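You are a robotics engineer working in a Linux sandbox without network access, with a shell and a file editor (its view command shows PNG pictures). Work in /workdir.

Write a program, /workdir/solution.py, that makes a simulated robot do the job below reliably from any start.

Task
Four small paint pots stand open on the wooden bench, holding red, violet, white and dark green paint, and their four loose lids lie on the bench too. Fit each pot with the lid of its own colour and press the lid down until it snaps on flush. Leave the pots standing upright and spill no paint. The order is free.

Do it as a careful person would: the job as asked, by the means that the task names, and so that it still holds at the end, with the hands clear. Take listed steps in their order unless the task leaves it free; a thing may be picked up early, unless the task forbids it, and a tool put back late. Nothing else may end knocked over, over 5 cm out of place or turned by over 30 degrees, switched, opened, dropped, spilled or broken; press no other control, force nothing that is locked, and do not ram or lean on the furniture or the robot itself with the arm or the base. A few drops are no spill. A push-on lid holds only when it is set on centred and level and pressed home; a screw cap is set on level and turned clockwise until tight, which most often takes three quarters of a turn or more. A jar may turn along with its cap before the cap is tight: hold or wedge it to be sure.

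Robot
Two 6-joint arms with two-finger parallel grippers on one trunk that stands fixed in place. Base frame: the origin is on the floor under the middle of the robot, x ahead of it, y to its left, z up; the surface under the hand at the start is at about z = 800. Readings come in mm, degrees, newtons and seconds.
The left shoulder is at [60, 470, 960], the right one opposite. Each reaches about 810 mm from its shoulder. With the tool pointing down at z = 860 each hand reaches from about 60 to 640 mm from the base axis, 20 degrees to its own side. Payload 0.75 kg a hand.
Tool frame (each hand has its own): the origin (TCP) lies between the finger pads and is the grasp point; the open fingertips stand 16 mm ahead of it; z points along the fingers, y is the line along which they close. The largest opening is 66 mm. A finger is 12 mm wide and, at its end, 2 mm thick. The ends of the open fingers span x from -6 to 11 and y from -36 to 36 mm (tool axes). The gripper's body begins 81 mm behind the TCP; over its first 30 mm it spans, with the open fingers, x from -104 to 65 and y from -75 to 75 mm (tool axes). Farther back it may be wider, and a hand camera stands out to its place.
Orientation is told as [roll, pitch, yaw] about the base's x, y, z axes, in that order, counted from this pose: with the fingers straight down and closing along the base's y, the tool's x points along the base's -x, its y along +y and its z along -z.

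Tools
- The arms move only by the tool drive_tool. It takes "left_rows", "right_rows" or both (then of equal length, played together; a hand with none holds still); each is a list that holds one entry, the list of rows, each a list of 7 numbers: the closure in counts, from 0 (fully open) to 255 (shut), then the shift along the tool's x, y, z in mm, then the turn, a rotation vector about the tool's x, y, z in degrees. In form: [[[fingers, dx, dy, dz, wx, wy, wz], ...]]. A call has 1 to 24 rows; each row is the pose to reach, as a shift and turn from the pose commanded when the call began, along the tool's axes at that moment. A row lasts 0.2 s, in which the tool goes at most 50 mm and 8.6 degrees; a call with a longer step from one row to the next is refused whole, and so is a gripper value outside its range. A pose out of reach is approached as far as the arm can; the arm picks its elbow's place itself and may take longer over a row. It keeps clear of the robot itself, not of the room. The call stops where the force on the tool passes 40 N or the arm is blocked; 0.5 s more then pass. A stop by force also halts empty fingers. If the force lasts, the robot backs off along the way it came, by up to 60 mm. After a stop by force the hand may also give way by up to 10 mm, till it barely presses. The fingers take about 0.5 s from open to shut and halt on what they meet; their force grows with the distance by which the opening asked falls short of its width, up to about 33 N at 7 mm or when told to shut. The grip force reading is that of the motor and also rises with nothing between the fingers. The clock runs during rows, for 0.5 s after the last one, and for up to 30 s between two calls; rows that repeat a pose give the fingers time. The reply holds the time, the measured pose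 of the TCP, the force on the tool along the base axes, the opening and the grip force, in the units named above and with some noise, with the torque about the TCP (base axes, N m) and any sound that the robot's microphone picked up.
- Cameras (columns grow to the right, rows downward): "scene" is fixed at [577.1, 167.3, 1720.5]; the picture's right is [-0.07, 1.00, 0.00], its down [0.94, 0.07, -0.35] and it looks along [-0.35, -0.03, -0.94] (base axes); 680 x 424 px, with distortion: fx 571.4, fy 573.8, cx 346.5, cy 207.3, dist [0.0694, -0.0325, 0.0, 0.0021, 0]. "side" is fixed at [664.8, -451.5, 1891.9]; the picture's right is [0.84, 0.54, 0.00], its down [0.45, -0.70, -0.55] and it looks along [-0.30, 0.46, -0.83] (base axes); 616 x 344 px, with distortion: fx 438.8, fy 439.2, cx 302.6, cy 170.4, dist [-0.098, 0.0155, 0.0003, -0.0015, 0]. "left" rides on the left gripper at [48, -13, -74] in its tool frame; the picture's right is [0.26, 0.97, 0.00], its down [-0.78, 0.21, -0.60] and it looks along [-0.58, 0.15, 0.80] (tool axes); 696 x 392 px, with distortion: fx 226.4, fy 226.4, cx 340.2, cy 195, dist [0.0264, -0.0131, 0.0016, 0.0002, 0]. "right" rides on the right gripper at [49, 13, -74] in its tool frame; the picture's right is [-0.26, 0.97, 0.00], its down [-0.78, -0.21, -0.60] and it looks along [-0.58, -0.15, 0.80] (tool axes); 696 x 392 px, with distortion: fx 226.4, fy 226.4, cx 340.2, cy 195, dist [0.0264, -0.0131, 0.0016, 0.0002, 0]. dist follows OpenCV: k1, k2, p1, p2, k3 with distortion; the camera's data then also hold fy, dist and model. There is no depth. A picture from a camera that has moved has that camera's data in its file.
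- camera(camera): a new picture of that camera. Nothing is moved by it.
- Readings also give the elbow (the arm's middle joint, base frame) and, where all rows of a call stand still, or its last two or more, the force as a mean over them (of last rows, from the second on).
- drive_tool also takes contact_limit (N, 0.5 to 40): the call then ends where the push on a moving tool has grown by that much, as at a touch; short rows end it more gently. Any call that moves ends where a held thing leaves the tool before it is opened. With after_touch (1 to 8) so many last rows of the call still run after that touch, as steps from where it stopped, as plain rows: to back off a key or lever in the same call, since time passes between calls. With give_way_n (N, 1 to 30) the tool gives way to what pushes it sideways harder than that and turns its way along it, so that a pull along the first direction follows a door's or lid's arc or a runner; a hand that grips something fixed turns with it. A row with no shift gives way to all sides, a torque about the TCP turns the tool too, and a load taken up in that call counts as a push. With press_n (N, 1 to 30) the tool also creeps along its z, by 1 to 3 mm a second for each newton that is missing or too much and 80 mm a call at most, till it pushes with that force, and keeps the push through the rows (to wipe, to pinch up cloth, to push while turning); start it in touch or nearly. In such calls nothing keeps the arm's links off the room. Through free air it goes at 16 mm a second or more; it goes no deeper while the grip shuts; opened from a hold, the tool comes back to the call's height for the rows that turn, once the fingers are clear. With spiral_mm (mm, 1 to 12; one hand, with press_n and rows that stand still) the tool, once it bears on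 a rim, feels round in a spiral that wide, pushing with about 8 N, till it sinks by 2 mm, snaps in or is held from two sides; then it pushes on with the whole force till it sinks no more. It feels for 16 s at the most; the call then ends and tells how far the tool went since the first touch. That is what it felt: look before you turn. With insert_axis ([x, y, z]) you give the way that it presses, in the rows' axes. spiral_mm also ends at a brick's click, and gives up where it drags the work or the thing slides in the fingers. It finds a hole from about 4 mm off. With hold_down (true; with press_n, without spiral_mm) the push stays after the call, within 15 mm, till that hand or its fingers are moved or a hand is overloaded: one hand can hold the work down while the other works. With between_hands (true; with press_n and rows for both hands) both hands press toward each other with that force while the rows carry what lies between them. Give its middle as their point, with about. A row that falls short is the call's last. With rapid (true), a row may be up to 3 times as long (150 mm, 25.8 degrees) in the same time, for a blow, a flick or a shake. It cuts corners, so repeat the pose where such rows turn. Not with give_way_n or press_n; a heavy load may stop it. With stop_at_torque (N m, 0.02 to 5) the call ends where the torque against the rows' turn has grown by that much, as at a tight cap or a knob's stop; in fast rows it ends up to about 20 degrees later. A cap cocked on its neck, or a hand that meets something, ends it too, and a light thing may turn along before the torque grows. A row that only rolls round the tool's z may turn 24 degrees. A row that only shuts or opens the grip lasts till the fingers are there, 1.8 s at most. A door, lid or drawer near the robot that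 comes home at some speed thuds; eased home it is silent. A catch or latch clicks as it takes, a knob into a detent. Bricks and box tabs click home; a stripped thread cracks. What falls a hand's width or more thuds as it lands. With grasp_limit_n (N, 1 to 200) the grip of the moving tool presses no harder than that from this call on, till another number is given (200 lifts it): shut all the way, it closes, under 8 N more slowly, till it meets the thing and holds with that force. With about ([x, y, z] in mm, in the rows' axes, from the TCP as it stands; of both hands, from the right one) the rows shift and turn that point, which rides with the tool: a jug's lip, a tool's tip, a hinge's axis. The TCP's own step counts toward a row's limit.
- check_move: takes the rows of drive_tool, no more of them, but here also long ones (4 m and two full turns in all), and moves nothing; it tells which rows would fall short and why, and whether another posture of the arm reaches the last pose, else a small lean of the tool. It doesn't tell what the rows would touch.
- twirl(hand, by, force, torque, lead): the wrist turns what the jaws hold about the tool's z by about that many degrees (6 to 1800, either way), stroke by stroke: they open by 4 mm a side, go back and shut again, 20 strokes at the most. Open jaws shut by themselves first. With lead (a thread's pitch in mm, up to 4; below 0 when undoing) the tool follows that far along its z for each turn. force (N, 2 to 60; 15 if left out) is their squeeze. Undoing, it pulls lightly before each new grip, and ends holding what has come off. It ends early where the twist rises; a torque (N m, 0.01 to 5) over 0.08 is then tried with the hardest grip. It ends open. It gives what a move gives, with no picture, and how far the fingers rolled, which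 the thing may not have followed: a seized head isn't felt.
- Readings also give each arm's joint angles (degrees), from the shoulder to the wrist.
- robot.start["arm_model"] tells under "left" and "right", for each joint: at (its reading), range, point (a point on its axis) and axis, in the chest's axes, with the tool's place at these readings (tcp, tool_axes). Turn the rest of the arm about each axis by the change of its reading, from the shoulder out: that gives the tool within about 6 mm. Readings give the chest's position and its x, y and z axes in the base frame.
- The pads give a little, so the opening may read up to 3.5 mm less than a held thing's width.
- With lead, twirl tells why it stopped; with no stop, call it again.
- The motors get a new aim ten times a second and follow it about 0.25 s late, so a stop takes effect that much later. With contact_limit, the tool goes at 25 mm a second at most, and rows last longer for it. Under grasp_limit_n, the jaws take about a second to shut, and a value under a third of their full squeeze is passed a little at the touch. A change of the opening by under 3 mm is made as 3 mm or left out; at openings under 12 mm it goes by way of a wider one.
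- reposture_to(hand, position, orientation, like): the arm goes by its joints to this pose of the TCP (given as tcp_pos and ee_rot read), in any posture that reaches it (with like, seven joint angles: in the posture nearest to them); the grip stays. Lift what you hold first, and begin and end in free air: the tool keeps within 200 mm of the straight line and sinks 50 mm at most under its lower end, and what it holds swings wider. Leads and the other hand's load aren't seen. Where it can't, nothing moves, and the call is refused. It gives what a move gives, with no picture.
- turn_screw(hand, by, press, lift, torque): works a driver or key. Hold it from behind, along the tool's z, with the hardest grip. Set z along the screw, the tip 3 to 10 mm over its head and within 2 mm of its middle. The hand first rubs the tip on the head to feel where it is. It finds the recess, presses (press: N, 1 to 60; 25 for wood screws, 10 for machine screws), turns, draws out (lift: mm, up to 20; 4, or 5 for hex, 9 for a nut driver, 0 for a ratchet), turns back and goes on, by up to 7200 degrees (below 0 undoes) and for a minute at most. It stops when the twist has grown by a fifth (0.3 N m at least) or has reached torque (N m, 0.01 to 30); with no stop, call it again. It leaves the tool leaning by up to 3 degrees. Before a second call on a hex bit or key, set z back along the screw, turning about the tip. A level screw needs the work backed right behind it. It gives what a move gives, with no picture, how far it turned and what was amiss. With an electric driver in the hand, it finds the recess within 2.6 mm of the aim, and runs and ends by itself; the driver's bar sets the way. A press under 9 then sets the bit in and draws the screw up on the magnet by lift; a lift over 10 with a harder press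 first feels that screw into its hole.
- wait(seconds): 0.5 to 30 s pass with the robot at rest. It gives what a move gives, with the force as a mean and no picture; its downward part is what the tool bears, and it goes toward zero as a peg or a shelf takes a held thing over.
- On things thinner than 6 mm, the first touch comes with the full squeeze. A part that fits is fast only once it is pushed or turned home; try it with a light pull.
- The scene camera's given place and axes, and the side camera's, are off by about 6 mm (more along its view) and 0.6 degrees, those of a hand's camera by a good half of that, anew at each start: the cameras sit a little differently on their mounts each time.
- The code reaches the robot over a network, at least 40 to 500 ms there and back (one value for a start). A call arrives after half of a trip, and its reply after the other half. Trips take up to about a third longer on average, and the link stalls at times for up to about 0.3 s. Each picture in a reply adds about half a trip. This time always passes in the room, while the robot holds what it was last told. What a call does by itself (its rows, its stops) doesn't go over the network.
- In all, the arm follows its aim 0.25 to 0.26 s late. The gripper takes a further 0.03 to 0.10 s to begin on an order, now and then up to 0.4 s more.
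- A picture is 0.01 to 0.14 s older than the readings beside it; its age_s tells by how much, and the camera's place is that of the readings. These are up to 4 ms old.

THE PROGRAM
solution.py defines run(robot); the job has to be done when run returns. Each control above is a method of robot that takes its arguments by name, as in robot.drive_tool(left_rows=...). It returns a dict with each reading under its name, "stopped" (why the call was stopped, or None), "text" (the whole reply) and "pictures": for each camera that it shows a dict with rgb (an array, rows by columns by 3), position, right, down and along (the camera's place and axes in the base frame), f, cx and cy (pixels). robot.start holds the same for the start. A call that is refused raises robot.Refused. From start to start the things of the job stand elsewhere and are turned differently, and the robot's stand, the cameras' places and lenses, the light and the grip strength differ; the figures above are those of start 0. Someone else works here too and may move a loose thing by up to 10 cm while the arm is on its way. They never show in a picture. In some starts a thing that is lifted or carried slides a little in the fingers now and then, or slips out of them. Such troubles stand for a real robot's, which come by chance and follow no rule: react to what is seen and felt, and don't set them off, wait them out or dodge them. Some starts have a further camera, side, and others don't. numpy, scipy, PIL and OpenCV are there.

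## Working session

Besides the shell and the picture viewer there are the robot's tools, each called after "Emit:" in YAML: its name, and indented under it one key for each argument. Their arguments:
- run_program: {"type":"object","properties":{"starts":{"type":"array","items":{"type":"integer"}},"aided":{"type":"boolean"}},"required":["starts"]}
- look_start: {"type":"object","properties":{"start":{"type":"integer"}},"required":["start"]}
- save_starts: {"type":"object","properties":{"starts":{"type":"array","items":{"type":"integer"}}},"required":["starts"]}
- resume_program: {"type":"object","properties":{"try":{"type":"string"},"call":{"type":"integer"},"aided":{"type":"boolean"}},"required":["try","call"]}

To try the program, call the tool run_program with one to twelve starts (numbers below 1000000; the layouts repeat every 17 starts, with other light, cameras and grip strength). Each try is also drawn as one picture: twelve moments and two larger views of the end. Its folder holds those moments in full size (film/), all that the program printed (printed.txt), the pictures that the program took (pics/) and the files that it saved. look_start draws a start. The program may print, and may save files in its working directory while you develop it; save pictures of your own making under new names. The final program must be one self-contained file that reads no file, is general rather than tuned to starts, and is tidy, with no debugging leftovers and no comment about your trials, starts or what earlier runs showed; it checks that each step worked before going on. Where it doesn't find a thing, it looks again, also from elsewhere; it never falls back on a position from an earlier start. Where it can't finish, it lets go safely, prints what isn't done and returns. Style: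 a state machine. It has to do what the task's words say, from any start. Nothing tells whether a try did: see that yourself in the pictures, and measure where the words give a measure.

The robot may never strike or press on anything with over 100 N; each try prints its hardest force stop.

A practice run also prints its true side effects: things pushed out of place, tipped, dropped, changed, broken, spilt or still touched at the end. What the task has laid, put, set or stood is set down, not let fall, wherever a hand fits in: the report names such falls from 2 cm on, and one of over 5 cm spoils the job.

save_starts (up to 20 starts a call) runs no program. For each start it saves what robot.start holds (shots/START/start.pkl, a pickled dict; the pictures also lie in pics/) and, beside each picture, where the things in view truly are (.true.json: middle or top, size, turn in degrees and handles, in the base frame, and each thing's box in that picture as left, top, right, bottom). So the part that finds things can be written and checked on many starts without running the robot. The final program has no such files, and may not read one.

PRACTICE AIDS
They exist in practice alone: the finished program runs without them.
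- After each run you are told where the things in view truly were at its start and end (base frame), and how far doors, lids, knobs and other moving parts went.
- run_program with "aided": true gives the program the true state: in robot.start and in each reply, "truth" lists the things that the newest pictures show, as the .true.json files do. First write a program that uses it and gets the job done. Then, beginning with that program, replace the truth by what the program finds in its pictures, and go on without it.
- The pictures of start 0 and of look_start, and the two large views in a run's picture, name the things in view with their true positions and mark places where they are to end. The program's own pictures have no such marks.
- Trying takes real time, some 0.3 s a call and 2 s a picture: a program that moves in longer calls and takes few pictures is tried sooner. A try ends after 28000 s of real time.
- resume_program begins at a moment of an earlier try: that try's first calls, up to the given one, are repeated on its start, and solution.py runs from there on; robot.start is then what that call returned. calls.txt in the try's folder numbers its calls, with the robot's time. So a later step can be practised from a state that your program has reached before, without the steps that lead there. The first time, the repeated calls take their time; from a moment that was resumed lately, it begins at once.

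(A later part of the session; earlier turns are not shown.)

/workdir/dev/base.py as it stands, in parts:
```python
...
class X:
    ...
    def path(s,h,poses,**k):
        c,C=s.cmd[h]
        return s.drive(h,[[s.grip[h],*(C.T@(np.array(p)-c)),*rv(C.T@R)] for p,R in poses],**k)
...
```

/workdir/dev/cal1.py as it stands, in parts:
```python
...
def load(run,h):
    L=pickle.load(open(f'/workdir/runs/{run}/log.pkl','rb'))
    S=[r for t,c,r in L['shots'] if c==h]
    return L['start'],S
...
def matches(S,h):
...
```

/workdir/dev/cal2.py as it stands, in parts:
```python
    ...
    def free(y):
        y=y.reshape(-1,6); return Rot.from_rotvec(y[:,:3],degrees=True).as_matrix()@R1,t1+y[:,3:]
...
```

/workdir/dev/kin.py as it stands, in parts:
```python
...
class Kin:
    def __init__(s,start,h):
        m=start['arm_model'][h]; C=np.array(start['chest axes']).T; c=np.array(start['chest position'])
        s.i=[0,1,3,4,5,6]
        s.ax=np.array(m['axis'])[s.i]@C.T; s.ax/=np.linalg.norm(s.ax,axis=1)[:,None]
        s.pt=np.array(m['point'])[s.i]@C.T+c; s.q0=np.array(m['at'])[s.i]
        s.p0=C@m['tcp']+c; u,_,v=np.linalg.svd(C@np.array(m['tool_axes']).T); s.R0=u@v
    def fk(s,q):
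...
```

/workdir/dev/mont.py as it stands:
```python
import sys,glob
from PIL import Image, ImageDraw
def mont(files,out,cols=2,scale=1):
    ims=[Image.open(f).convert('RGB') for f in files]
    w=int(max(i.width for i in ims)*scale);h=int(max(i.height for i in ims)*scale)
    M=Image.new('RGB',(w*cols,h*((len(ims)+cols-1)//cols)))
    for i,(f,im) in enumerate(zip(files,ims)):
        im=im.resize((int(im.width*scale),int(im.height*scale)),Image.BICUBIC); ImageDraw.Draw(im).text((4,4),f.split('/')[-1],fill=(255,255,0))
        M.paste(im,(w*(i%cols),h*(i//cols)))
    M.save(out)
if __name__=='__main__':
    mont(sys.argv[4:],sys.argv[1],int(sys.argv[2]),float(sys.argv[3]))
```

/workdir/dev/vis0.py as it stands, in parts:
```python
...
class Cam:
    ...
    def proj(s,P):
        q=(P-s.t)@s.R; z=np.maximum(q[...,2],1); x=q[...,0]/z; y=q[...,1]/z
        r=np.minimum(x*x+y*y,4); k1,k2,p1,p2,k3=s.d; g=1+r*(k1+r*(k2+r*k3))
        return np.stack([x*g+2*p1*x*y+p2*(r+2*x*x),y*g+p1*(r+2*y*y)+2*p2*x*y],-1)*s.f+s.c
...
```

Emit:
run_program:
  starts: [0,6,7,10]
  aided: true

```text
start 0: the program ran to its end; ended at 151 s after 112 calls; force stops 0; side effects: none; picture: runs/012_start0/film.png
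truly, at the start (base frame, mm): red paint pot middle [411.0, 381.0, 830.0], turned -138.0 degrees; violet paint pot middle [467.0, 197.0, 830.0], turned 81.0 degrees; white paint pot middle [472.0, 10.0, 830.0], turned 154.0 degrees; dark green paint pot middle [460.0, -117.0, 830.0], turned -94.0 degrees; white pot lid middle [370.0, -90.0, 804.0], turned -90.0 degrees; dark green pot lid middle [370.0, 30.0, 804.0], turned -90.0 degrees; red pot lid middle [370.0, 150.0, 804.0], turned -90.0 degrees; violet pot lid middle [370.0, 270.0, 804.0], turned -90.0 degrees; agate burnisher middle [518.0, -210.0, 806.0], turned 90.0 degrees; fine brush middle [436.0, 242.0, 803.0], turned -105.0 degrees; varnish brush middle [547.0, -223.0, 806.0], turned 90.0 degrees; bole brush middle [575.0, -220.0, 805.0], turned 90.0 degrees; finished olive panel middle [615.0, -15.0, 809.0], turned -92.0 degrees; flat gesso brush middle [625.0, -220.0, 808.0], turned 90.0 degrees; gilded panel middle [615.0, 125.0, 809.0], turned -89.0 degrees; gesso lid middle [725.0, -140.0, 858.0], turned -90.0 degrees
truly, at the end (base frame, mm): red paint pot middle [411.0, 381.0, 830.0], turned -138.0 degrees; violet paint pot middle [467.0, 197.0, 830.0], turned 81.0 degrees; white paint pot middle [472.0, 10.0, 830.0], turned 154.0 degrees; dark green paint pot middle [460.0, -117.0, 830.0], turned -94.0 degrees; violet pot lid middle [370.0, 270.0, 804.0], turned -90.0 degrees; fine brush middle [436.0, 242.0, 803.0], turned -105.0 degrees; water mister trigger middle [575.0, -604.0, 980.0], turned to -0.0 degrees (shut 0.0, open 20.0); red pot lid middle [370.0, 150.0, 804.0], turned -90.0 degrees; sanding block middle [570.0, -390.0, 815.0], turned 0.0 degrees; sponge middle [570.0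, -470.0, 816.0]; agate burnisher middle [518.0, -210.0, 806.0], turned 90.0 degrees; water mister middle [575.0, -635.0, 912.0], turned -90.0 degrees; bare lime panel middle [615.0, 405.0, 809.0], turned -88.0 degrees; varnish brush middle [547.0, -223.0, 806.0], turned 90.0 degrees; teaspoon middle [565.0, -535.0, 807.0], turned 0.0 degrees; white pot lid middle [370.0, -90.0, 804.0], turned -90.0 degrees
truly, parts that move: light box power button slides from 0 (shut) to 2 (open) mm: -0 at the start, -0 to -0 on the way, -0 at the end; water mister trigger turns from 0 (shut) to 20 (open) degrees: -0 at the start, -0 to -0 on the way, -0 at the end

start 6: the program ran to its end; ended at 152 s after 112 calls; force stops 0; side effects: none; picture: runs/012_start6/film.png
truly, at the start (base frame, mm): red paint pot middle [466.0, 250.0, 830.0], turned -172.0 degrees; violet paint pot middle [467.0, 94.0, 830.0], turned -2.0 degrees; white paint pot middle [482.0, -12.0, 830.0], turned 148.0 degrees; dark green paint pot middle [453.0, -145.0, 830.0], turned -123.0 degrees; dark green pot lid middle [370.0, -70.0, 804.0], turned -90.0 degrees; white pot lid middle [370.0, -190.0, 804.0], turned -90.0 degrees; red pot lid middle [370.0, 50.0, 804.0], turned -90.0 degrees; agate burnisher middle [518.0, -310.0, 806.0], turned 90.0 degrees; finished olive panel middle [615.0, -115.0, 809.0], turned -92.0 degrees; varnish brush middle [547.0, -323.0, 806.0], turned 90.0 degrees; violet pot lid middle [370.0, 170.0, 804.0], turned -90.0 degrees; fine brush middle [517.0, 130.0, 817.0], turned 170.0 degrees; bole brush middle [575.0, -320.0, 805.0], turned 90.0 degrees; gilded panel middle [615.0, 25.0, 809.0], turned -89.0 degrees; flat gesso brush middle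 [625.0, -320.0, 808.0], turned 90.0 degrees; drying rack middle [630.0, 520.0, 850.0], turned -90.0 degrees
truly, at the end (base frame, mm): red paint pot middle [466.0, 250.0, 830.0], turned -172.0 degrees; violet paint pot middle [467.0, 94.0, 830.0], turned -2.0 degrees; white paint pot middle [482.0, -12.0, 830.0], turned 148.0 degrees; dark green paint pot middle [453.0, -145.0, 830.0], turned -123.0 degrees; white pot lid middle [370.0, -190.0, 804.0], turned -90.0 degrees; violet pot lid middle [370.0, 170.0, 804.0], turned -90.0 degrees; agate burnisher middle [518.0, -310.0, 806.0], turned 90.0 degrees; varnish brush middle [547.0, -323.0, 806.0], turned 90.0 degrees; sanding block middle [570.0, -490.0, 815.0], turned 0.0 degrees; bole brush middle [575.0, -320.0, 805.0], turned 90.0 degrees; drying rack middle [630.0, 520.0, 850.0], turned -90.0 degrees; sponge middle [570.0, -570.0, 816.0]; bare lime panel middle [615.0, 305.0, 809.0], turned -88.0 degrees; fine brush middle [517.0, 130.0, 817.0], turned 170.0 degrees; flat gesso brush middle [625.0, -320.0, 808.0], turned 90.0 degrees
truly, parts that move: light box power button slides from 0 (shut) to 2 (open) mm: -0 at the start, -0 to -0 on the way, -0 at the end

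start 7: the program ran to its end; ended at 160 s after 112 calls; force stops 0; side effects: none; picture: runs/012_start7/film.png
truly, at the start (base frame, mm): red paint pot middle [412.0, 343.0, 830.0], turned -63.0 degrees; violet paint pot middle [490.0, 149.0, 830.0], turned 89.0 degrees; white paint pot middle [518.0, 74.0, 830.0], turned 113.0 degrees; dark green paint pot middle [524.0, -12.0, 830.0], turned -141.0 degrees; white pot lid middle [420.0, -90.0, 804.0], turned -90.0 degrees; dark green pot lid middle [420.0, 30.0, 804.0], turned -90.0 degrees; red pot lid middle [419.0, 150.0, 804.0], turned -91.0 degrees; violet pot lid middle [420.0, 270.0, 804.0], turned -90.0 degrees; agate burnisher middle [568.0, -210.0, 806.0], turned 90.0 degrees; fine brush middle [454.0, 189.0, 803.0], turned -96.0 degrees; varnish brush middle [597.0, -223.0, 806.0], turned 90.0 degrees; finished olive panel middle [665.0, -15.0, 809.0], turned -92.0 degrees; bole brush middle [625.0, -220.0, 805.0], turned 90.0 degrees; flat gesso brush middle [675.0, -220.0, 808.0], turned 90.0 degrees; gilded panel middle [665.0, 125.0, 809.0], turned -89.0 degrees; gilding drawer middle [519.0, 157.0, 670.0], slid to 0.0 (shut 0.0, open 340.0)
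truly, at the end (base frame, mm): red paint pot middle [412.0, 343.0, 830.0], turned -63.0 degrees; violet paint pot middle [490.0, 149.0, 830.0], turned 89.0 degrees; white paint pot middle [518.0, 74.0, 830.0], turned 113.0 degrees; dark green paint pot middle [524.0, -12.0, 830.0], turned -141.0 degrees; violet pot lid middle [420.0, 270.0, 804.0], turned -90.0 degrees; fine brush middle [454.0, 189.0, 803.0], turned -96.0 degrees; red pot lid middle [419.0, 150.0, 804.0], turned -91.0 degrees; water mister trigger middle [625.0, -604.0, 980.0], turned to -0.0 degrees (shut 0.0, open 20.0)
truly, parts that move: gilding drawer slides from 0 (shut) to 340 (open) mm: 0 at the start, 0 to 0 on the way, 0 at the end; water mister trigger turns from 0 (shut) to 20 (open) degrees: -0 at the start, -0 to -0 on the way, -0 at the end; light box power button slides from 0 (shut) to 2 (open) mm: -0 at the start, -0 to -0 on the way, -0 at the end

start 10: the program ran to its end; ended at 137 s after 112 calls; force stops 0; side effects: none; picture: runs/012_start10/film.png
truly, at the start (base frame, mm): red paint pot middle [463.0, 345.0, 830.0], turned 118.0 degrees; violet paint pot middle [528.0, 196.0, 830.0], turned 63.0 degrees; white paint pot middle [502.0, 24.0, 830.0], turned -28.0 degrees; dark green paint pot middle [533.0, -106.0, 830.0], turned 122.0 degrees; violet pot lid middle [420.0, 220.0, 804.0], turned -90.0 degrees; fine brush middle [514.0, 251.0, 803.0], turned -122.0 degrees; dark green pot lid middle [420.0, -20.0, 804.0], turned -90.0 degrees; white pot lid middle [420.0, -140.0, 804.0], turned -90.0 degrees; red pot lid middle [420.0, 100.0, 804.0], turned -90.0 degrees; bare lime panel middle [665.0, 355.0, 809.0], turned -88.0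 degrees; gessoed panel middle [665.0, 215.0, 809.0], turned -91.0 degrees; drying rack middle [680.0, 570.0, 850.0], turned -90.0 degrees; brush drawer middle [519.0, 462.0, 670.0], slid to 0.0 (shut 0.0, open 340.0); gilded panel middle [665.0, 75.0, 809.0], turned -89.0 degrees; gilding drawer middle [519.0, 107.0, 670.0], slid to 0.0 (shut 0.0, open 340.0); agate burnisher middle [568.0, -260.0, 806.0], turned 90.0 degrees
truly, at the end (base frame, mm): red paint pot middle [463.0, 345.0, 830.0], turned 118.0 degrees; violet paint pot middle [528.0, 196.0, 830.0], turned 63.0 degrees; white paint pot middle [502.0, 24.0, 830.0], turned -28.0 degrees; dark green paint pot middle [533.0, -106.0, 830.0], turned 122.0 degrees; violet pot lid middle [420.0, 220.0, 804.0], turned -90.0 degrees; fine brush middle [514.0, 251.0, 803.0], turned -122.0 degrees; white pot lid middle [420.0, -140.0, 804.0], turned -90.0 degrees; agate burnisher middle [568.0, -260.0, 806.0], turned 90.0 degrees; water mister trigger middle [625.0, -654.0, 980.0], turned to -0.0 degrees (shut 0.0, open 20.0); sanding block middle [620.0, -440.0, 815.0], turned 0.0 degrees; red pot lid middle [420.0, 100.0, 804.0], turned -90.0 degrees; varnish brush middle [597.0, -273.0, 806.0], turned 90.0 degrees; sponge middle [620.0, -520.0, 816.0]
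truly, parts that move: brush drawer slides from 0 (shut) to 340 (open) mm: 0 at the start, 0 to 0 on the way, 0 at the end; gilding drawer slides from 0 (shut) to 340 (open) mm: 0 at the start, 0 to 0 on the way, 0 at the end; water mister trigger turns from 0 (shut) to 20 (open) degrees: -0 at the start, -0 to -0 on the way, -0 at the end; light box power button slides from 0 (shut) to 2 (open) mm: -0 at the start, -0 to -0 on the way, -0 at the end; card drawer slides from 0 (shut) to 340 (open) mm: 0 at the start, 0 to 0 on the way, 0 at the end
```

```bash
cd /workdir; cat > dev/crop1.py <<'EOF'
import sys; sys.path.insert(0,'/workdir/dev')
from vis0 import *
run=sys.argv[1]
L=pickle.load(open(f'runs/{run}/log.pkl','rb')); T=pickle.load(open(f'runs/{run}/T.pkl','rb'))
rows={}
for tag,h,r in L['shots']:
    if tag=='cal': continue
    c,kind=tag.rsplit(' ',1); t=T[c+(' paint pot' if kind=='pot' else ' pot lid')]
    cam=Cam(r['pictures'][h]); uv=cam.proj(np.array([*t['centre'][:2],852 if kind=='pot' else 807.]))
    im=cv2.getRectSubPix(cam.rgb,(140,140),(float(uv[0]),float(uv[1])))
    rows.setdefault(c,[]).append(cv2.resize(im,None,fx=2,fy=2,interpolation=cv2.INTER_CUBIC))
cv2.imwrite('/tmp/c.png',np.vstack([np.hstack(v[:6]) for v in rows.values()])[...,::-1])
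EOF
python3 dev/crop1.py 012_start0; cp /tmp/c.png /tmp/c0.png; python3 dev/crop1.py 012_start7
```

```text
(no output)
```

View /tmp/c0.png

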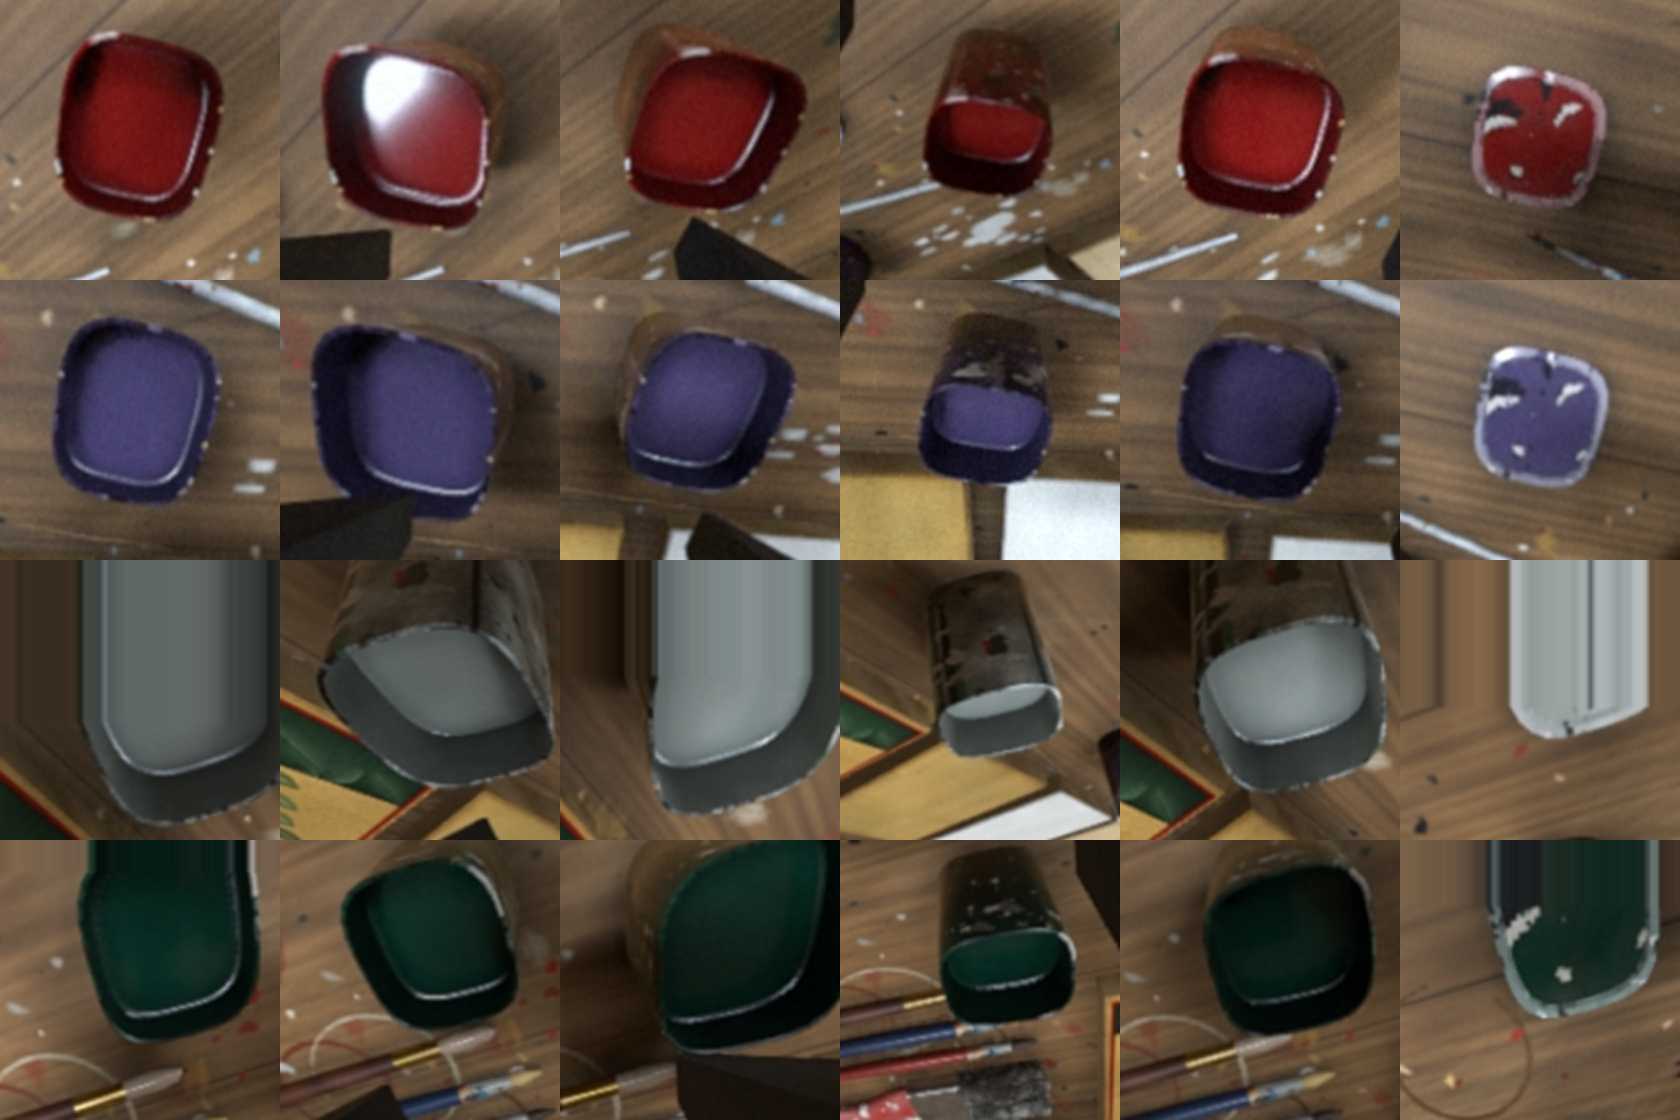

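View /tmp/c.png

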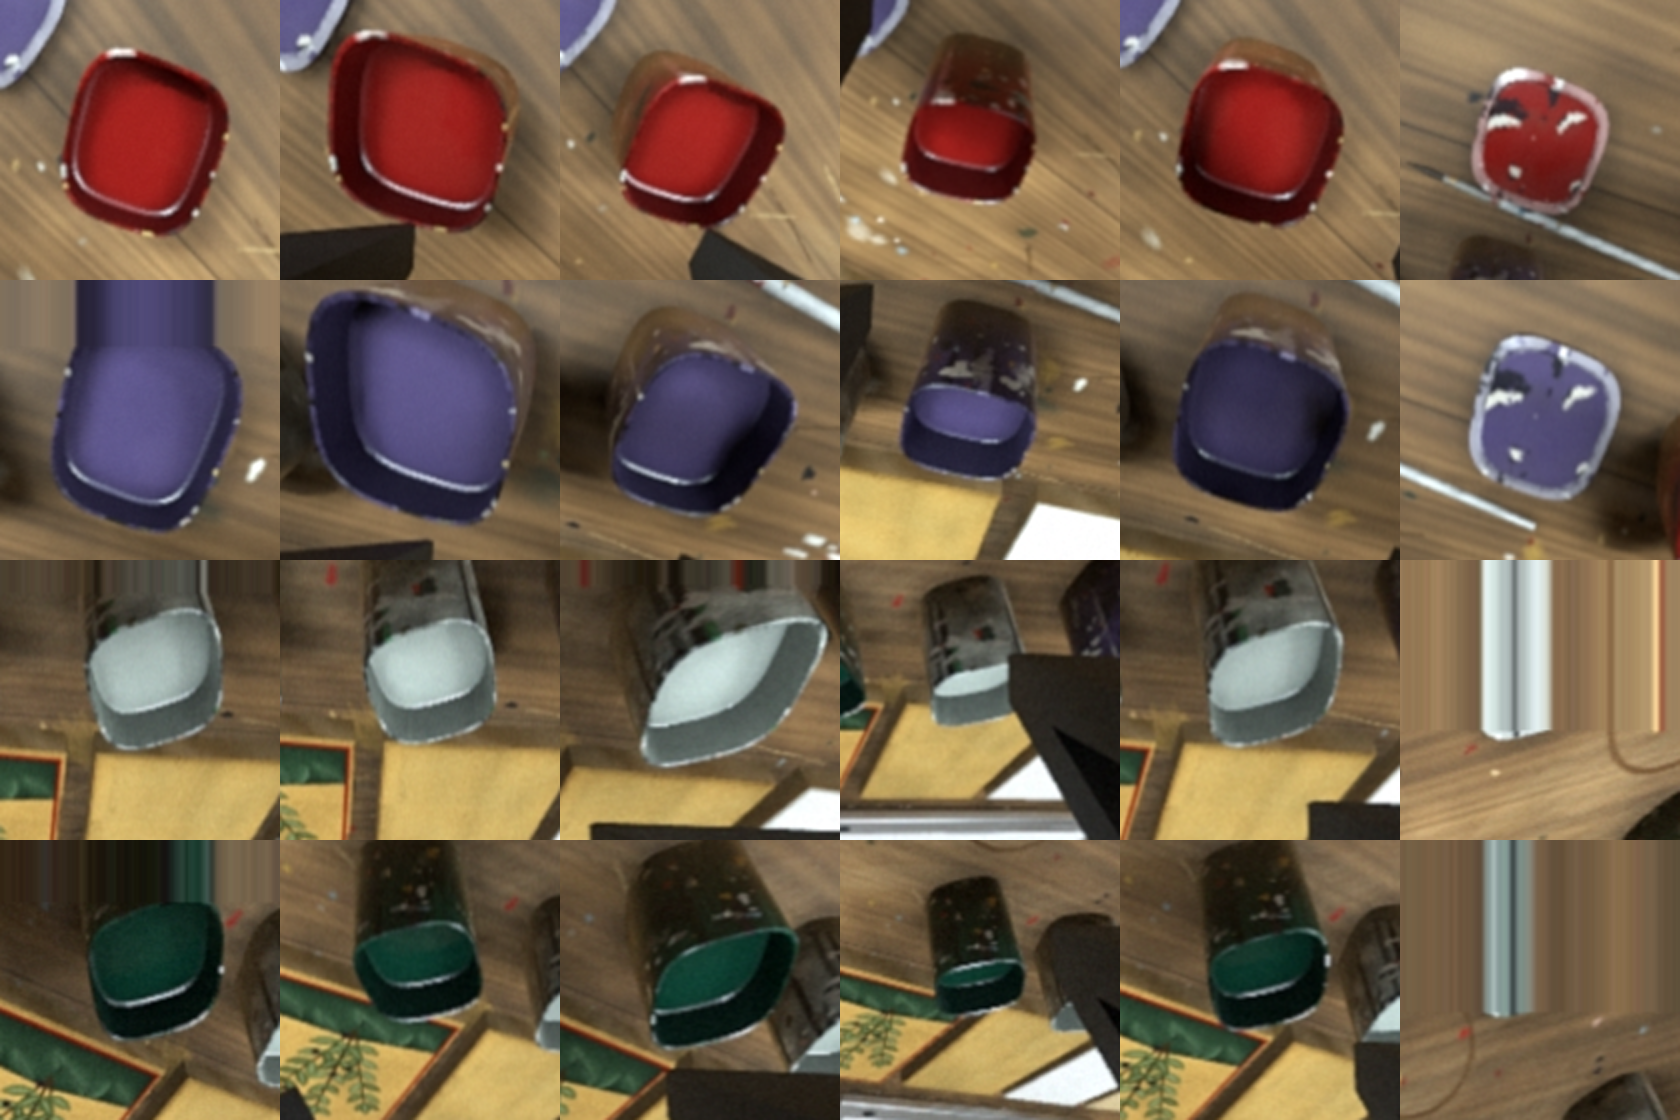

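```bash
mkdir -p /workdir/src; cd /workdir; cat > src/a_geom.py <<'EOF'
"""Fit four paint pots with their own lids and press each lid home.

Lengths are in mm, angles in degrees, forces in N; a pose is a 4 x 4 matrix in the base frame.
"""
from dataclasses import dataclass, field
from itertools import product

import cv2
import numpy as np
from scipy import ndimage
from scipy.spatial.transform import Rotation

COLOURS = ("red", "violet", "white", "dark green")
HANDS = ("left", "right")

# The bench and the things on it. Pots and lids are rounded squares (superellipses).
BENCH_Z = 800.0
BENCH_AREA = (270.0, 650.0, -420.0, 520.0)  # x and y range in which things are looked for
SQUARENESS = 3.2
LID_RADIUS, LID_HEIGHT = 27.0, 7.0
POT_RADIUS, POT_HEIGHT = 24.5, 60.0
LID_OVERLAP = 4.0  # how far a closed lid reaches down over the rim

# The gripper, in the tool's frame.
TIP_Z = 16.0
FULL_OPENING = 66.0
FINGER = ((16, -5, 7, 3), (0, -9, 11, 10), (-20, -16, 17, 19), (-45, -24, 24, 27), (-62, -28, 28, 30))  # z, x from, x to, thickness
BODY = (((-25, 25), (-78, 78), (-110, -70)), ((35, 66), (-32, 32), (-100, -55)), ((-104, -25), (-28, 28), (-125, -75)))

UP = np.array([0.0, 0.0, 1.0])
TOOL_DOWN = np.diag([-1.0, 1.0, -1.0])


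# ---------------------------------------------------------------- geometry

def turn(*vector):
    """Rotation matrix of a rotation vector."""
    return Rotation.from_rotvec(vector, degrees=True).as_matrix()


def turn_vector(matrix):
    return Rotation.from_matrix(matrix).as_rotvec(degrees=True)


def pose(position=(0, 0, 0), rotation=np.eye(3)):
    matrix = np.eye(4)
    matrix[:3, :3], matrix[:3, 3] = rotation, position
    return matrix


def flat_pose(x, y, z, yaw):
    return pose((x, y, z), turn(0, 0, yaw))


def shifted(matrix, shift):
    return pose(shift) @ matrix


def inverse(matrix):
    return np.linalg.inv(matrix)


def carry(matrix, points):
    """Points given in a pose's frame, told in the frame of that pose."""
    return points @ matrix[:3, :3].T + matrix[:3, 3]


def pose_gap(start, goal):
    """Shift and turn (base axes) that lead from one pose to another."""
    return np.r_[goal[:3, 3] - start[:3, 3], turn_vector(goal[:3, :3] @ start[:3, :3].T)]


def yaw_of(matrix):
    return np.degrees(np.arctan2(matrix[1, 0], matrix[0, 0]))


def tilt_of(matrix):
    return np.degrees(np.arccos(np.clip(matrix[2, 2], -1, 1)))


def square_angle(angle):
    """An angle reduced to -45..45: a square looks the same every quarter turn."""
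    return (angle + 45) % 90 - 45


def attitude(azimuth, lean):
    """Tool rotation: fingers down, leaning about their closing line towards the azimuth."""
    return turn(0, 0, azimuth) @ turn(0, -lean, 0) @ TOOL_DOWN


def outline(radius, count=96):
    """Points and outward normals of a rounded square in the plane z = 0."""
    angle = (np.arange(count) + 0.5) * 2 * np.pi / count
    way = np.stack([np.cos(angle), np.sin(angle), 0 * angle], 1)
    points = radius * way / (np.abs(way) ** SQUARENESS).sum(1, keepdims=True) ** (1 / SQUARENESS)
    normals = np.sign(way) * np.abs(way) ** (SQUARENESS - 1)
    return points, normals / np.linalg.norm(normals, axis=1, keepdims=True)


def finger_points(side, opening):
    """Corners of one finger (side 1 or -1) in the tool's frame."""
    return np.array([(x, side * (opening / 2 + y), z)
                     for z, x0, x1, thickness in FINGER for x in (x0, x1) for y in (0, thickness)], float)


def robust_fit(residuals, start, spread, scale, rounds=6):
    """Gauss-Newton fit with Cauchy weights and a prior of the given spread about zero."""
    values = np.array(start, float)
    spread = np.asarray(spread, float)
    for _ in range(rounds):
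        now = residuals(values)
        slopes = np.stack([(residuals(values + step) - now) / 1e-3 for step in np.eye(len(values)) * 1e-3], 1)
        weighted = slopes / (scale ** 2 + now ** 2)[:, None]
        values -= np.linalg.solve(weighted.T @ slopes + np.diag(spread ** -2), weighted.T @ now + values / spread ** 2)
    return values


# ---------------------------------------------------------------- kinematics

class Chain:
    """The six moving joints of an arm: base, shoulder, elbow, forearm roll, wrist pitch, wrist roll."""

    MOVING = [0, 1, 3, 4, 5, 6]

    def __init__(self, start, hand):
        model = start["arm_model"][hand]
        chest = pose(start["chest position"], np.transpose(start["chest axes"]))
        axes = np.array(model["axis"])[self.MOVING] @ chest[:3, :3].T
        self.axes = axes / np.linalg.norm(axes, axis=1, keepdims=True)
        self.points = carry(chest, np.array(model["point"])[self.MOVING])
        self.origin = np.array(model["at"])[self.MOVING]
        self.limits = np.array(model["range"])[self.MOVING].T
        tool = chest @ pose(model["tcp"], np.transpose(model["tool_axes"]))
        self.tool = pose(tool[:3, 3], turn(*turn_vector(tool[:3, :3])))
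        self.skews = [np.cross(np.eye(3), axis) for axis in self.axes]

    def forward(self, joints):
        """Tool pose and Jacobian (per degree) for one set of joint angles or a stack of them."""
        angles = np.radians(np.asarray(joints) - self.origin)
        frame = np.broadcast_to(np.eye(4), angles.shape[:-1] + (4, 4))
        axes, points = [], []
        for k, skew in enumerate(self.skews):
            axes.append(frame[..., :3, :3] @ self.axes[k])
            points.append(frame[..., :3, :3] @ self.points[k] + frame[..., :3, 3])
            angle = angles[..., k, None, None]
            link = np.zeros(frame.shape)
            link[..., :3, :3] = np.eye(3) + np.sin(angle) * skew + (1 - np.cos(angle)) * (skew @ skew)
            link[..., :3, 3] = self.points[k] - link[..., :3, :3] @ self.points[k]
            link[..., 3, 3] = 1
            frame = frame @ link
        tool = frame @ self.tool
        axes = np.stack(axes, -2)
        levers = np.cross(axes, tool[..., None, :3, 3] - np.stack(points, -2)) * np.pi / 180
        return tool, np.concatenate([levers, axes], -1).swapaxes(-1, -2)

    def solve(self, goal, guess):
        """Joint angles near the guess that put the tool at the goal, or None."""
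        joints = np.array(guess, float)
        for _ in range(40):
            tool, jacobian = self.forward(joints)
            gap = pose_gap(tool, goal)
            if np.abs(gap).max() < 1e-3:
                return joints
            step = np.linalg.solve(jacobian.T @ jacobian + 1e-5 * np.eye(6), jacobian.T @ gap)
            joints += step * min(1.0, 25 / np.abs(step).max())
        return None
EOF
cat > src/b_cam.py <<'EOF'


# ---------------------------------------------------------------- pictures

class View:
    """A picture with its lens and the pose of its camera."""

    def __init__(self, picture):
        self.rgb = np.ascontiguousarray(picture["rgb"], dtype=np.uint8)
        axes = np.transpose([picture["right"], picture["down"], picture["along"]])
        self.pose = pose(picture["position"], turn(*turn_vector(axes)))
        self.focus = np.array([picture["f"], picture.get("fy", picture["f"])])
        self.centre = np.array([picture["cx"], picture["cy"]])
        self.distortion = np.array(picture.get("dist", [0.0] * 5), float)
        self.free = np.ones(self.rgb.shape[:2], np.uint8)  # where the gripper does not block the view

    def pixels(self, local):
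        """Where points given in the camera's frame appear."""
        depth = np.maximum(local[..., 2], 1.0)
        x, y = local[..., 0] / depth, local[..., 1] / depth
        r2 = np.minimum(x * x + y * y, 4.0)
        k1, k2, p1, p2, k3 = self.distortion
        gain = 1 + r2 * (k1 + r2 * (k2 + r2 * k3))
        bent = [x * gain + 2 * p1 * x * y + p2 * (r2 + 2 * x * x), y * gain + p1 * (r2 + 2 * y * y) + 2 * p2 * x * y]
        return np.stack(bent, -1) * self.focus + self.centre

    def project(self, points):
        return self.pixels(carry(inverse(self.pose), points))

    def rays(self, pixels):
        """Unit rays through pixels, in the camera's frame."""
        lens = np.array([[self.focus[0], 0, self.centre[0]], [0, self.focus[1], self.centre[1]], [0, 0, 1]])
        flat = cv2.undistortPoints(np.reshape(pixels, (-1, 1, 2)).astype(float), lens, self.distortion).reshape(-1, 2)
        rays = np.c_[flat, np.ones(len(flat))]
        return rays / np.linalg.norm(rays, axis=1, keepdims=True)

    def hidden_by(self, solids, margin):
        """Mask of the pixels that convex solids (corner points in the camera's frame) cover."""
        mask = np.zeros(self.free.shape, np.uint8)
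        for corners in solids:
            cv2.fillConvexPoly(mask, cv2.convexHull(np.rint(self.pixels(corners)).astype(np.int32)), 1)
        return cv2.dilate(mask, np.ones((2 * margin + 1,) * 2, np.uint8))


def sample(image, pixels):
    """Image values at a grid of pixel positions; zero outside the image."""
    pixels = np.clip(pixels, -5000, 5000).astype(np.float32)
    return cv2.remap(image, pixels[..., 0], pixels[..., 1], cv2.INTER_LINEAR)


class Calibration:
    """Finds how the tool and its camera truly stand, from features that the hand's pictures share.

    The unknowns are the offset of each joint, its sag under the arm's weight, the camera's seat on the
    gripper and the height of the bench. Features on the bench must meet there; others must have rays that meet.
    """

    SPREAD = np.array([0.01, 1.5, 1.5, 3, 3, 3] + [0.01, 0.5, 0.5, 0.5, 0.5, 0.01] + [0.4] * 3 + [4] * 3 + [1.0])
    PARTNERS = 8
    MATCHES_PER_PAIR = 120

    def __init__(self, chain, seat):
        self.chain = chain
        self.read_seat = seat
        self.values = np.zeros(len(self.SPREAD))
        self.views = []
        self.pairs = np.zeros((0, 2), int)
        self.rays = np.zeros((0, 2, 3))
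        self.detector = cv2.SIFT_create(1500, contrastThreshold=0.012, edgeThreshold=8)

    def joint_error(self, joints, values):
        weight_lever = self.chain.forward(joints)[1][..., 2, :] / 7
        return values[:6] + values[6:12] * weight_lever

    def tool(self, joints, values=None):
        """True pose of the tool at joint readings, with the bench at BENCH_Z."""
        values = self.values if values is None else values
        return shifted(self.chain.forward(joints + self.joint_error(joints, values))[0], values[18] * UP)

    def joints_for(self, tool, guess):
        """Joint readings at which the tool truly has a pose, or None."""
        true_joints = self.chain.solve(shifted(tool, -self.values[18] * UP), guess)
        if true_joints is None:
            return None
        joints = true_joints
        for _ in range(3):
            joints = true_joints - self.joint_error(joints, self.values)
        return joints

    def seat(self, values=None):
        values = self.values if values is None else values
        return pose(values[15:18], turn(*values[12:15])) @ self.read_seat

    def add(self, view):
        """Match a new view with the earlier ones that stand nearest and with a few others."""
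        spots, looks = self.detector.detectAndCompute(cv2.cvtColor(view.rgb, cv2.COLOR_RGB2GRAY), view.free)
        small = [k for k, spot in enumerate(spots) if spot.size < 12]
        if len(small) < 10:
            return
        view.spots = view.rays(np.array([spots[k].pt for k in small]) - 0.25)  # SIFT tells a quarter pixel too much
        view.looks = np.sqrt(looks[small] / looks[small].sum(1, keepdims=True))
        order = np.argsort([np.linalg.norm(pose_gap(view.pose, old.pose) * [1, 1, 1, 2, 2, 2]) for old in self.views])
        picks = np.unique(np.geomspace(1, max(len(order), 1), self.PARTNERS).astype(int)) - 1
        for k in order if len(order) <= self.PARTNERS else order[picks]:
            old = self.views[k]
            likeness = view.looks @ old.looks.T
            best = likeness.argmax(1)
            second, first = np.sqrt(np.maximum(2 - 2 * np.partition(likeness, -2, 1)[:, -2:], 1e-9)).T
            moved = np.linalg.norm(view.spots - old.spots[best], axis=1) > 0.01
            good = np.flatnonzero((likeness.argmax(0)[best] == np.arange(len(best))) & (first < 0.75 * second) & moved)
            good = good[np.argsort(first[good])][:self.MATCHES_PER_PAIR]
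            self.pairs = np.r_[self.pairs, np.tile([len(self.views), k], (len(good), 1))]
            self.rays = np.r_[self.rays, np.stack([view.spots[good], old.spots[best[good]]], 1)]
        self.views.append(view)

    def lines(self, values, which):
        """Origins and directions of both rays of the chosen matches."""
        cameras = (self.tool(np.array([view.joints for view in self.views]), values) @ self.seat(values))[self.pairs[which]]
        return cameras[..., :3, 3], np.einsum("npij,npj->npi", cameras[..., :3, :3], self.rays[which])

    def misses(self, values, which):
        """By how many pixels the rays of matches pass each other."""
        origins, ways = self.lines(values, which)
        across = np.cross((origins[:, 1] - origins[:, 0])[:, None], ways)
        return (across[:, 0] * ways[:, 1]).sum(1) / np.sqrt((across ** 2).sum((1, 2)) + 1e-3) * self.views[0].focus[0]

    def bench_misses(self, values, which):
        """By how many pixels the rays of matches part along their base line where they reach the bench."""
        origins, ways = self.lines(values, which)
        lengths = (BENCH_Z - origins[..., 2]) / np.minimum(ways[..., 2], -0.1)
        landings = origins + ways * lengths[..., None]
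        along = np.cross(np.cross(origins[:, 1] - origins[:, 0], ways[:, 0]), UP)
        along /= np.linalg.norm(along, axis=1, keepdims=True) + 1e-9
        seen = np.linalg.norm(np.cross(ways, along[:, None]), axis=2) + 1e-3
        return ((landings[:, 1] - landings[:, 0]) * along).sum(1) / np.linalg.norm(lengths / seen, axis=1) * self.views[0].focus[0]

    def refine(self, scales=(0.4,)):
        """Fit the unknowns at ever finer pixel scales; gives the share of the matches that agree."""
        every = np.arange(len(self.pairs))
        if len(every) < 100:
            return 0.0
        for scale in scales:
            meeting = every[np.abs(self.misses(self.values, every)) < 6 * scale]
            steep = self.lines(self.values, meeting)[1][..., 2].max(1) < -0.45
            on_bench = meeting[steep & (np.abs(self.bench_misses(self.values, meeting)) < 4 * scale)]
            self.values = robust_fit(lambda v: np.r_[self.misses(v, meeting), self.bench_misses(v, on_bench)],
                                     self.values, self.SPREAD, scale, rounds=3)
        for view in self.views:
            view.pose = self.tool(view.joints) @ self.seat()
        return np.mean(np.abs(self.misses(self.values, every)) < 0.5)
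EOF
cat > dev/lib.py <<'EOF'
import glob,pickle,sys,time
exec(''.join(open(f).read() for f in sorted(glob.glob('/workdir/src/*.py'))))
np.set_printoptions(precision=2,suppress=True,linewidth=200)
def rpy2R(r): return Rotation.from_euler('xyz',r,degrees=True).as_matrix()@TOOL_DOWN
def mkviews(run,h):
    L=pickle.load(open(f'/workdir/runs/{run}/log.pkl','rb')); st=L['start']; ch=Chain(st,h)
    seat=inverse(ch.tool)@View(st['pictures'][h]).pose
    cal=Calibration(ch,seat); V=[]
    for tag,c,r in L['shots']:
        if c!=h: continue
        v=View(r['pictures'][h]); v.tag=tag; v.read=r['read']; v.truth=r.get('truth')
        v.joints=ch.solve(v.pose@inverse(seat),np.array(r['read'][h+'_joint angles'])[ch.MOVING])
        w=r['read'][h+'_gripper_width']
        v.free=1-v.hidden_by([carry(inverse(seat),finger_points(s,w)) for s in (1,-1)],8)
        V.append(v)
    return cal,V,L
EOF
cat > dev/t1.py <<'EOF'
from lib import *
for run in sys.argv[1:]:
  for h in HANDS:
    cal,V,L=mkviews(run,h); t=time.time()
    for k,v in enumerate(V):
        cal.add(v)
        if k==7: a=cal.refine((4,2,1,.4)); print(run,h,'8 views',round(a,2),cal.values)
    a=cal.refine((.4,.4)); print('             all views',round(a,2),cal.values,len(cal.pairs),round(time.time()-t,1))
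    im=V[3].rgb.copy(); m=V[3].hidden_by([carry(inverse(cal.seat()),finger_points(s,66)) for s in (1,-1)],0)
    im=(255*(im/255.)**.6).astype(np.uint8); cv2.drawContours(im,cv2.findContours(m,0,1)[0],-1,(0,255,0),1); cv2.imwrite(f'/tmp/f_{run}_{h}.png',im[...,::-1])
    pickle.dump((cal.values,),open(f'/tmp/cal_{run}_{h}.pkl','wb'))
EOF
cd dev; python3 t1.py 012_start0 012_start6 012_start7 012_start10;  python3 mont.py /tmp/m1.png 2 1 /tmp/f_012*
```

```text
012_start0 left 8 views 0.78 [ 0.   -0.06  0.21  1.33 -0.25 -3.93  0.    0.   -0.05  0.23  0.59 -0.   -0.14 -0.03  0.07 -0.05  2.12  1.08 -0.54]
             all views 0.76 [-0.   -0.15  0.31  1.31 -0.2  -3.96  0.   -0.12  0.08  0.33  0.58  0.   -0.18 -0.06  0.07 -0.25  1.99  0.55 -0.57] 8279 5.8
012_start0 right 8 views 0.71 [ 0.    3.21 -1.44 -0.1   2.45 -0.56  0.    0.53  0.66  1.28 -0.72 -0.    0.16 -0.37 -0.01 -3.39 -3.8  -1.86  4.54]
             all views 0.74 [-0.    0.59  0.46 -0.04  2.04 -0.98  0.   -0.01  0.54  0.23 -0.36 -0.    0.04 -0.18 -0.02 -4.48 -2.23  2.45  3.21] 9118 6.0
012_start6 left 8 views 0.8 [ 0.    0.48 -0.63 -0.19  0.08 -0.62  0.    0.1  -0.22  0.49  0.45 -0.   -0.13  0.02  0.01  1.46 -1.68 -0.09 -1.54]
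             all views 0.75 [ 0.   -0.   -0.04 -0.14  0.03 -0.61  0.   -0.14  0.2   0.48  0.13 -0.   -0.11  0.01  0.01  1.51 -1.68 -0.2  -1.43] 8249 5.4
012_start6 right 8 views 0.85 [-0.    3.27 -1.   -2.25 -0.65  3.19  0.    0.32 -0.39  0.15  0.81 -0.   -0.05  0.12  0.06 -0.47  3.65 -5.84  8.75]
             all views 0.75 [ 0.    3.26 -1.17 -2.34 -0.64  3.21  0.    0.2  -0.6  -0.47  0.64 -0.   -0.15  0.24  0.06 -0.73  3.17 -4.02 11.27] 8570 6.2
012_start7 left 8 views 0.8 [ 0.    0.1  -0.53  0.87  0.41  2.07  0.    0.01 -0.04  0.32  0.08  0.   -0.12  0.04 -0.04  0.33  1.35 -0.01 -3.53]
             all views 0.79 [-0.   -0.01 -0.4   0.98  0.42  2.08  0.   -0.07 -0.11  0.4   0.29  0.   -0.16  0.04 -0.04  0.26  1.13 -0.27 -1.76] 9615 5.9
012_start7 right 8 views 0.84 [ 0.    1.51 -1.18 -3.29  0.33  0.07  0.   -0.02 -0.46 -0.39  0.09  0.   -0.07 -0.11  0.   -5.   -1.99  3.76  5.24]Traceback (most recent call last):
  File "/workdir/dev/t1.py", line 8, in <module>
    a=cal.refine((.4,.4)); print('             all views',round(a,2),cal.values,len(cal.pairs),round(time.time()-t,1))
  File "<string>", line 309, in refine
  File "<string>", line 289, in misses
  File "<string>", line 284, in lines
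ValueError: setting an array element with a sequence. The requested array has an inhomogeneous shape after 1 dimensions. The detected shape was (22,) + inhomogeneous part.
```

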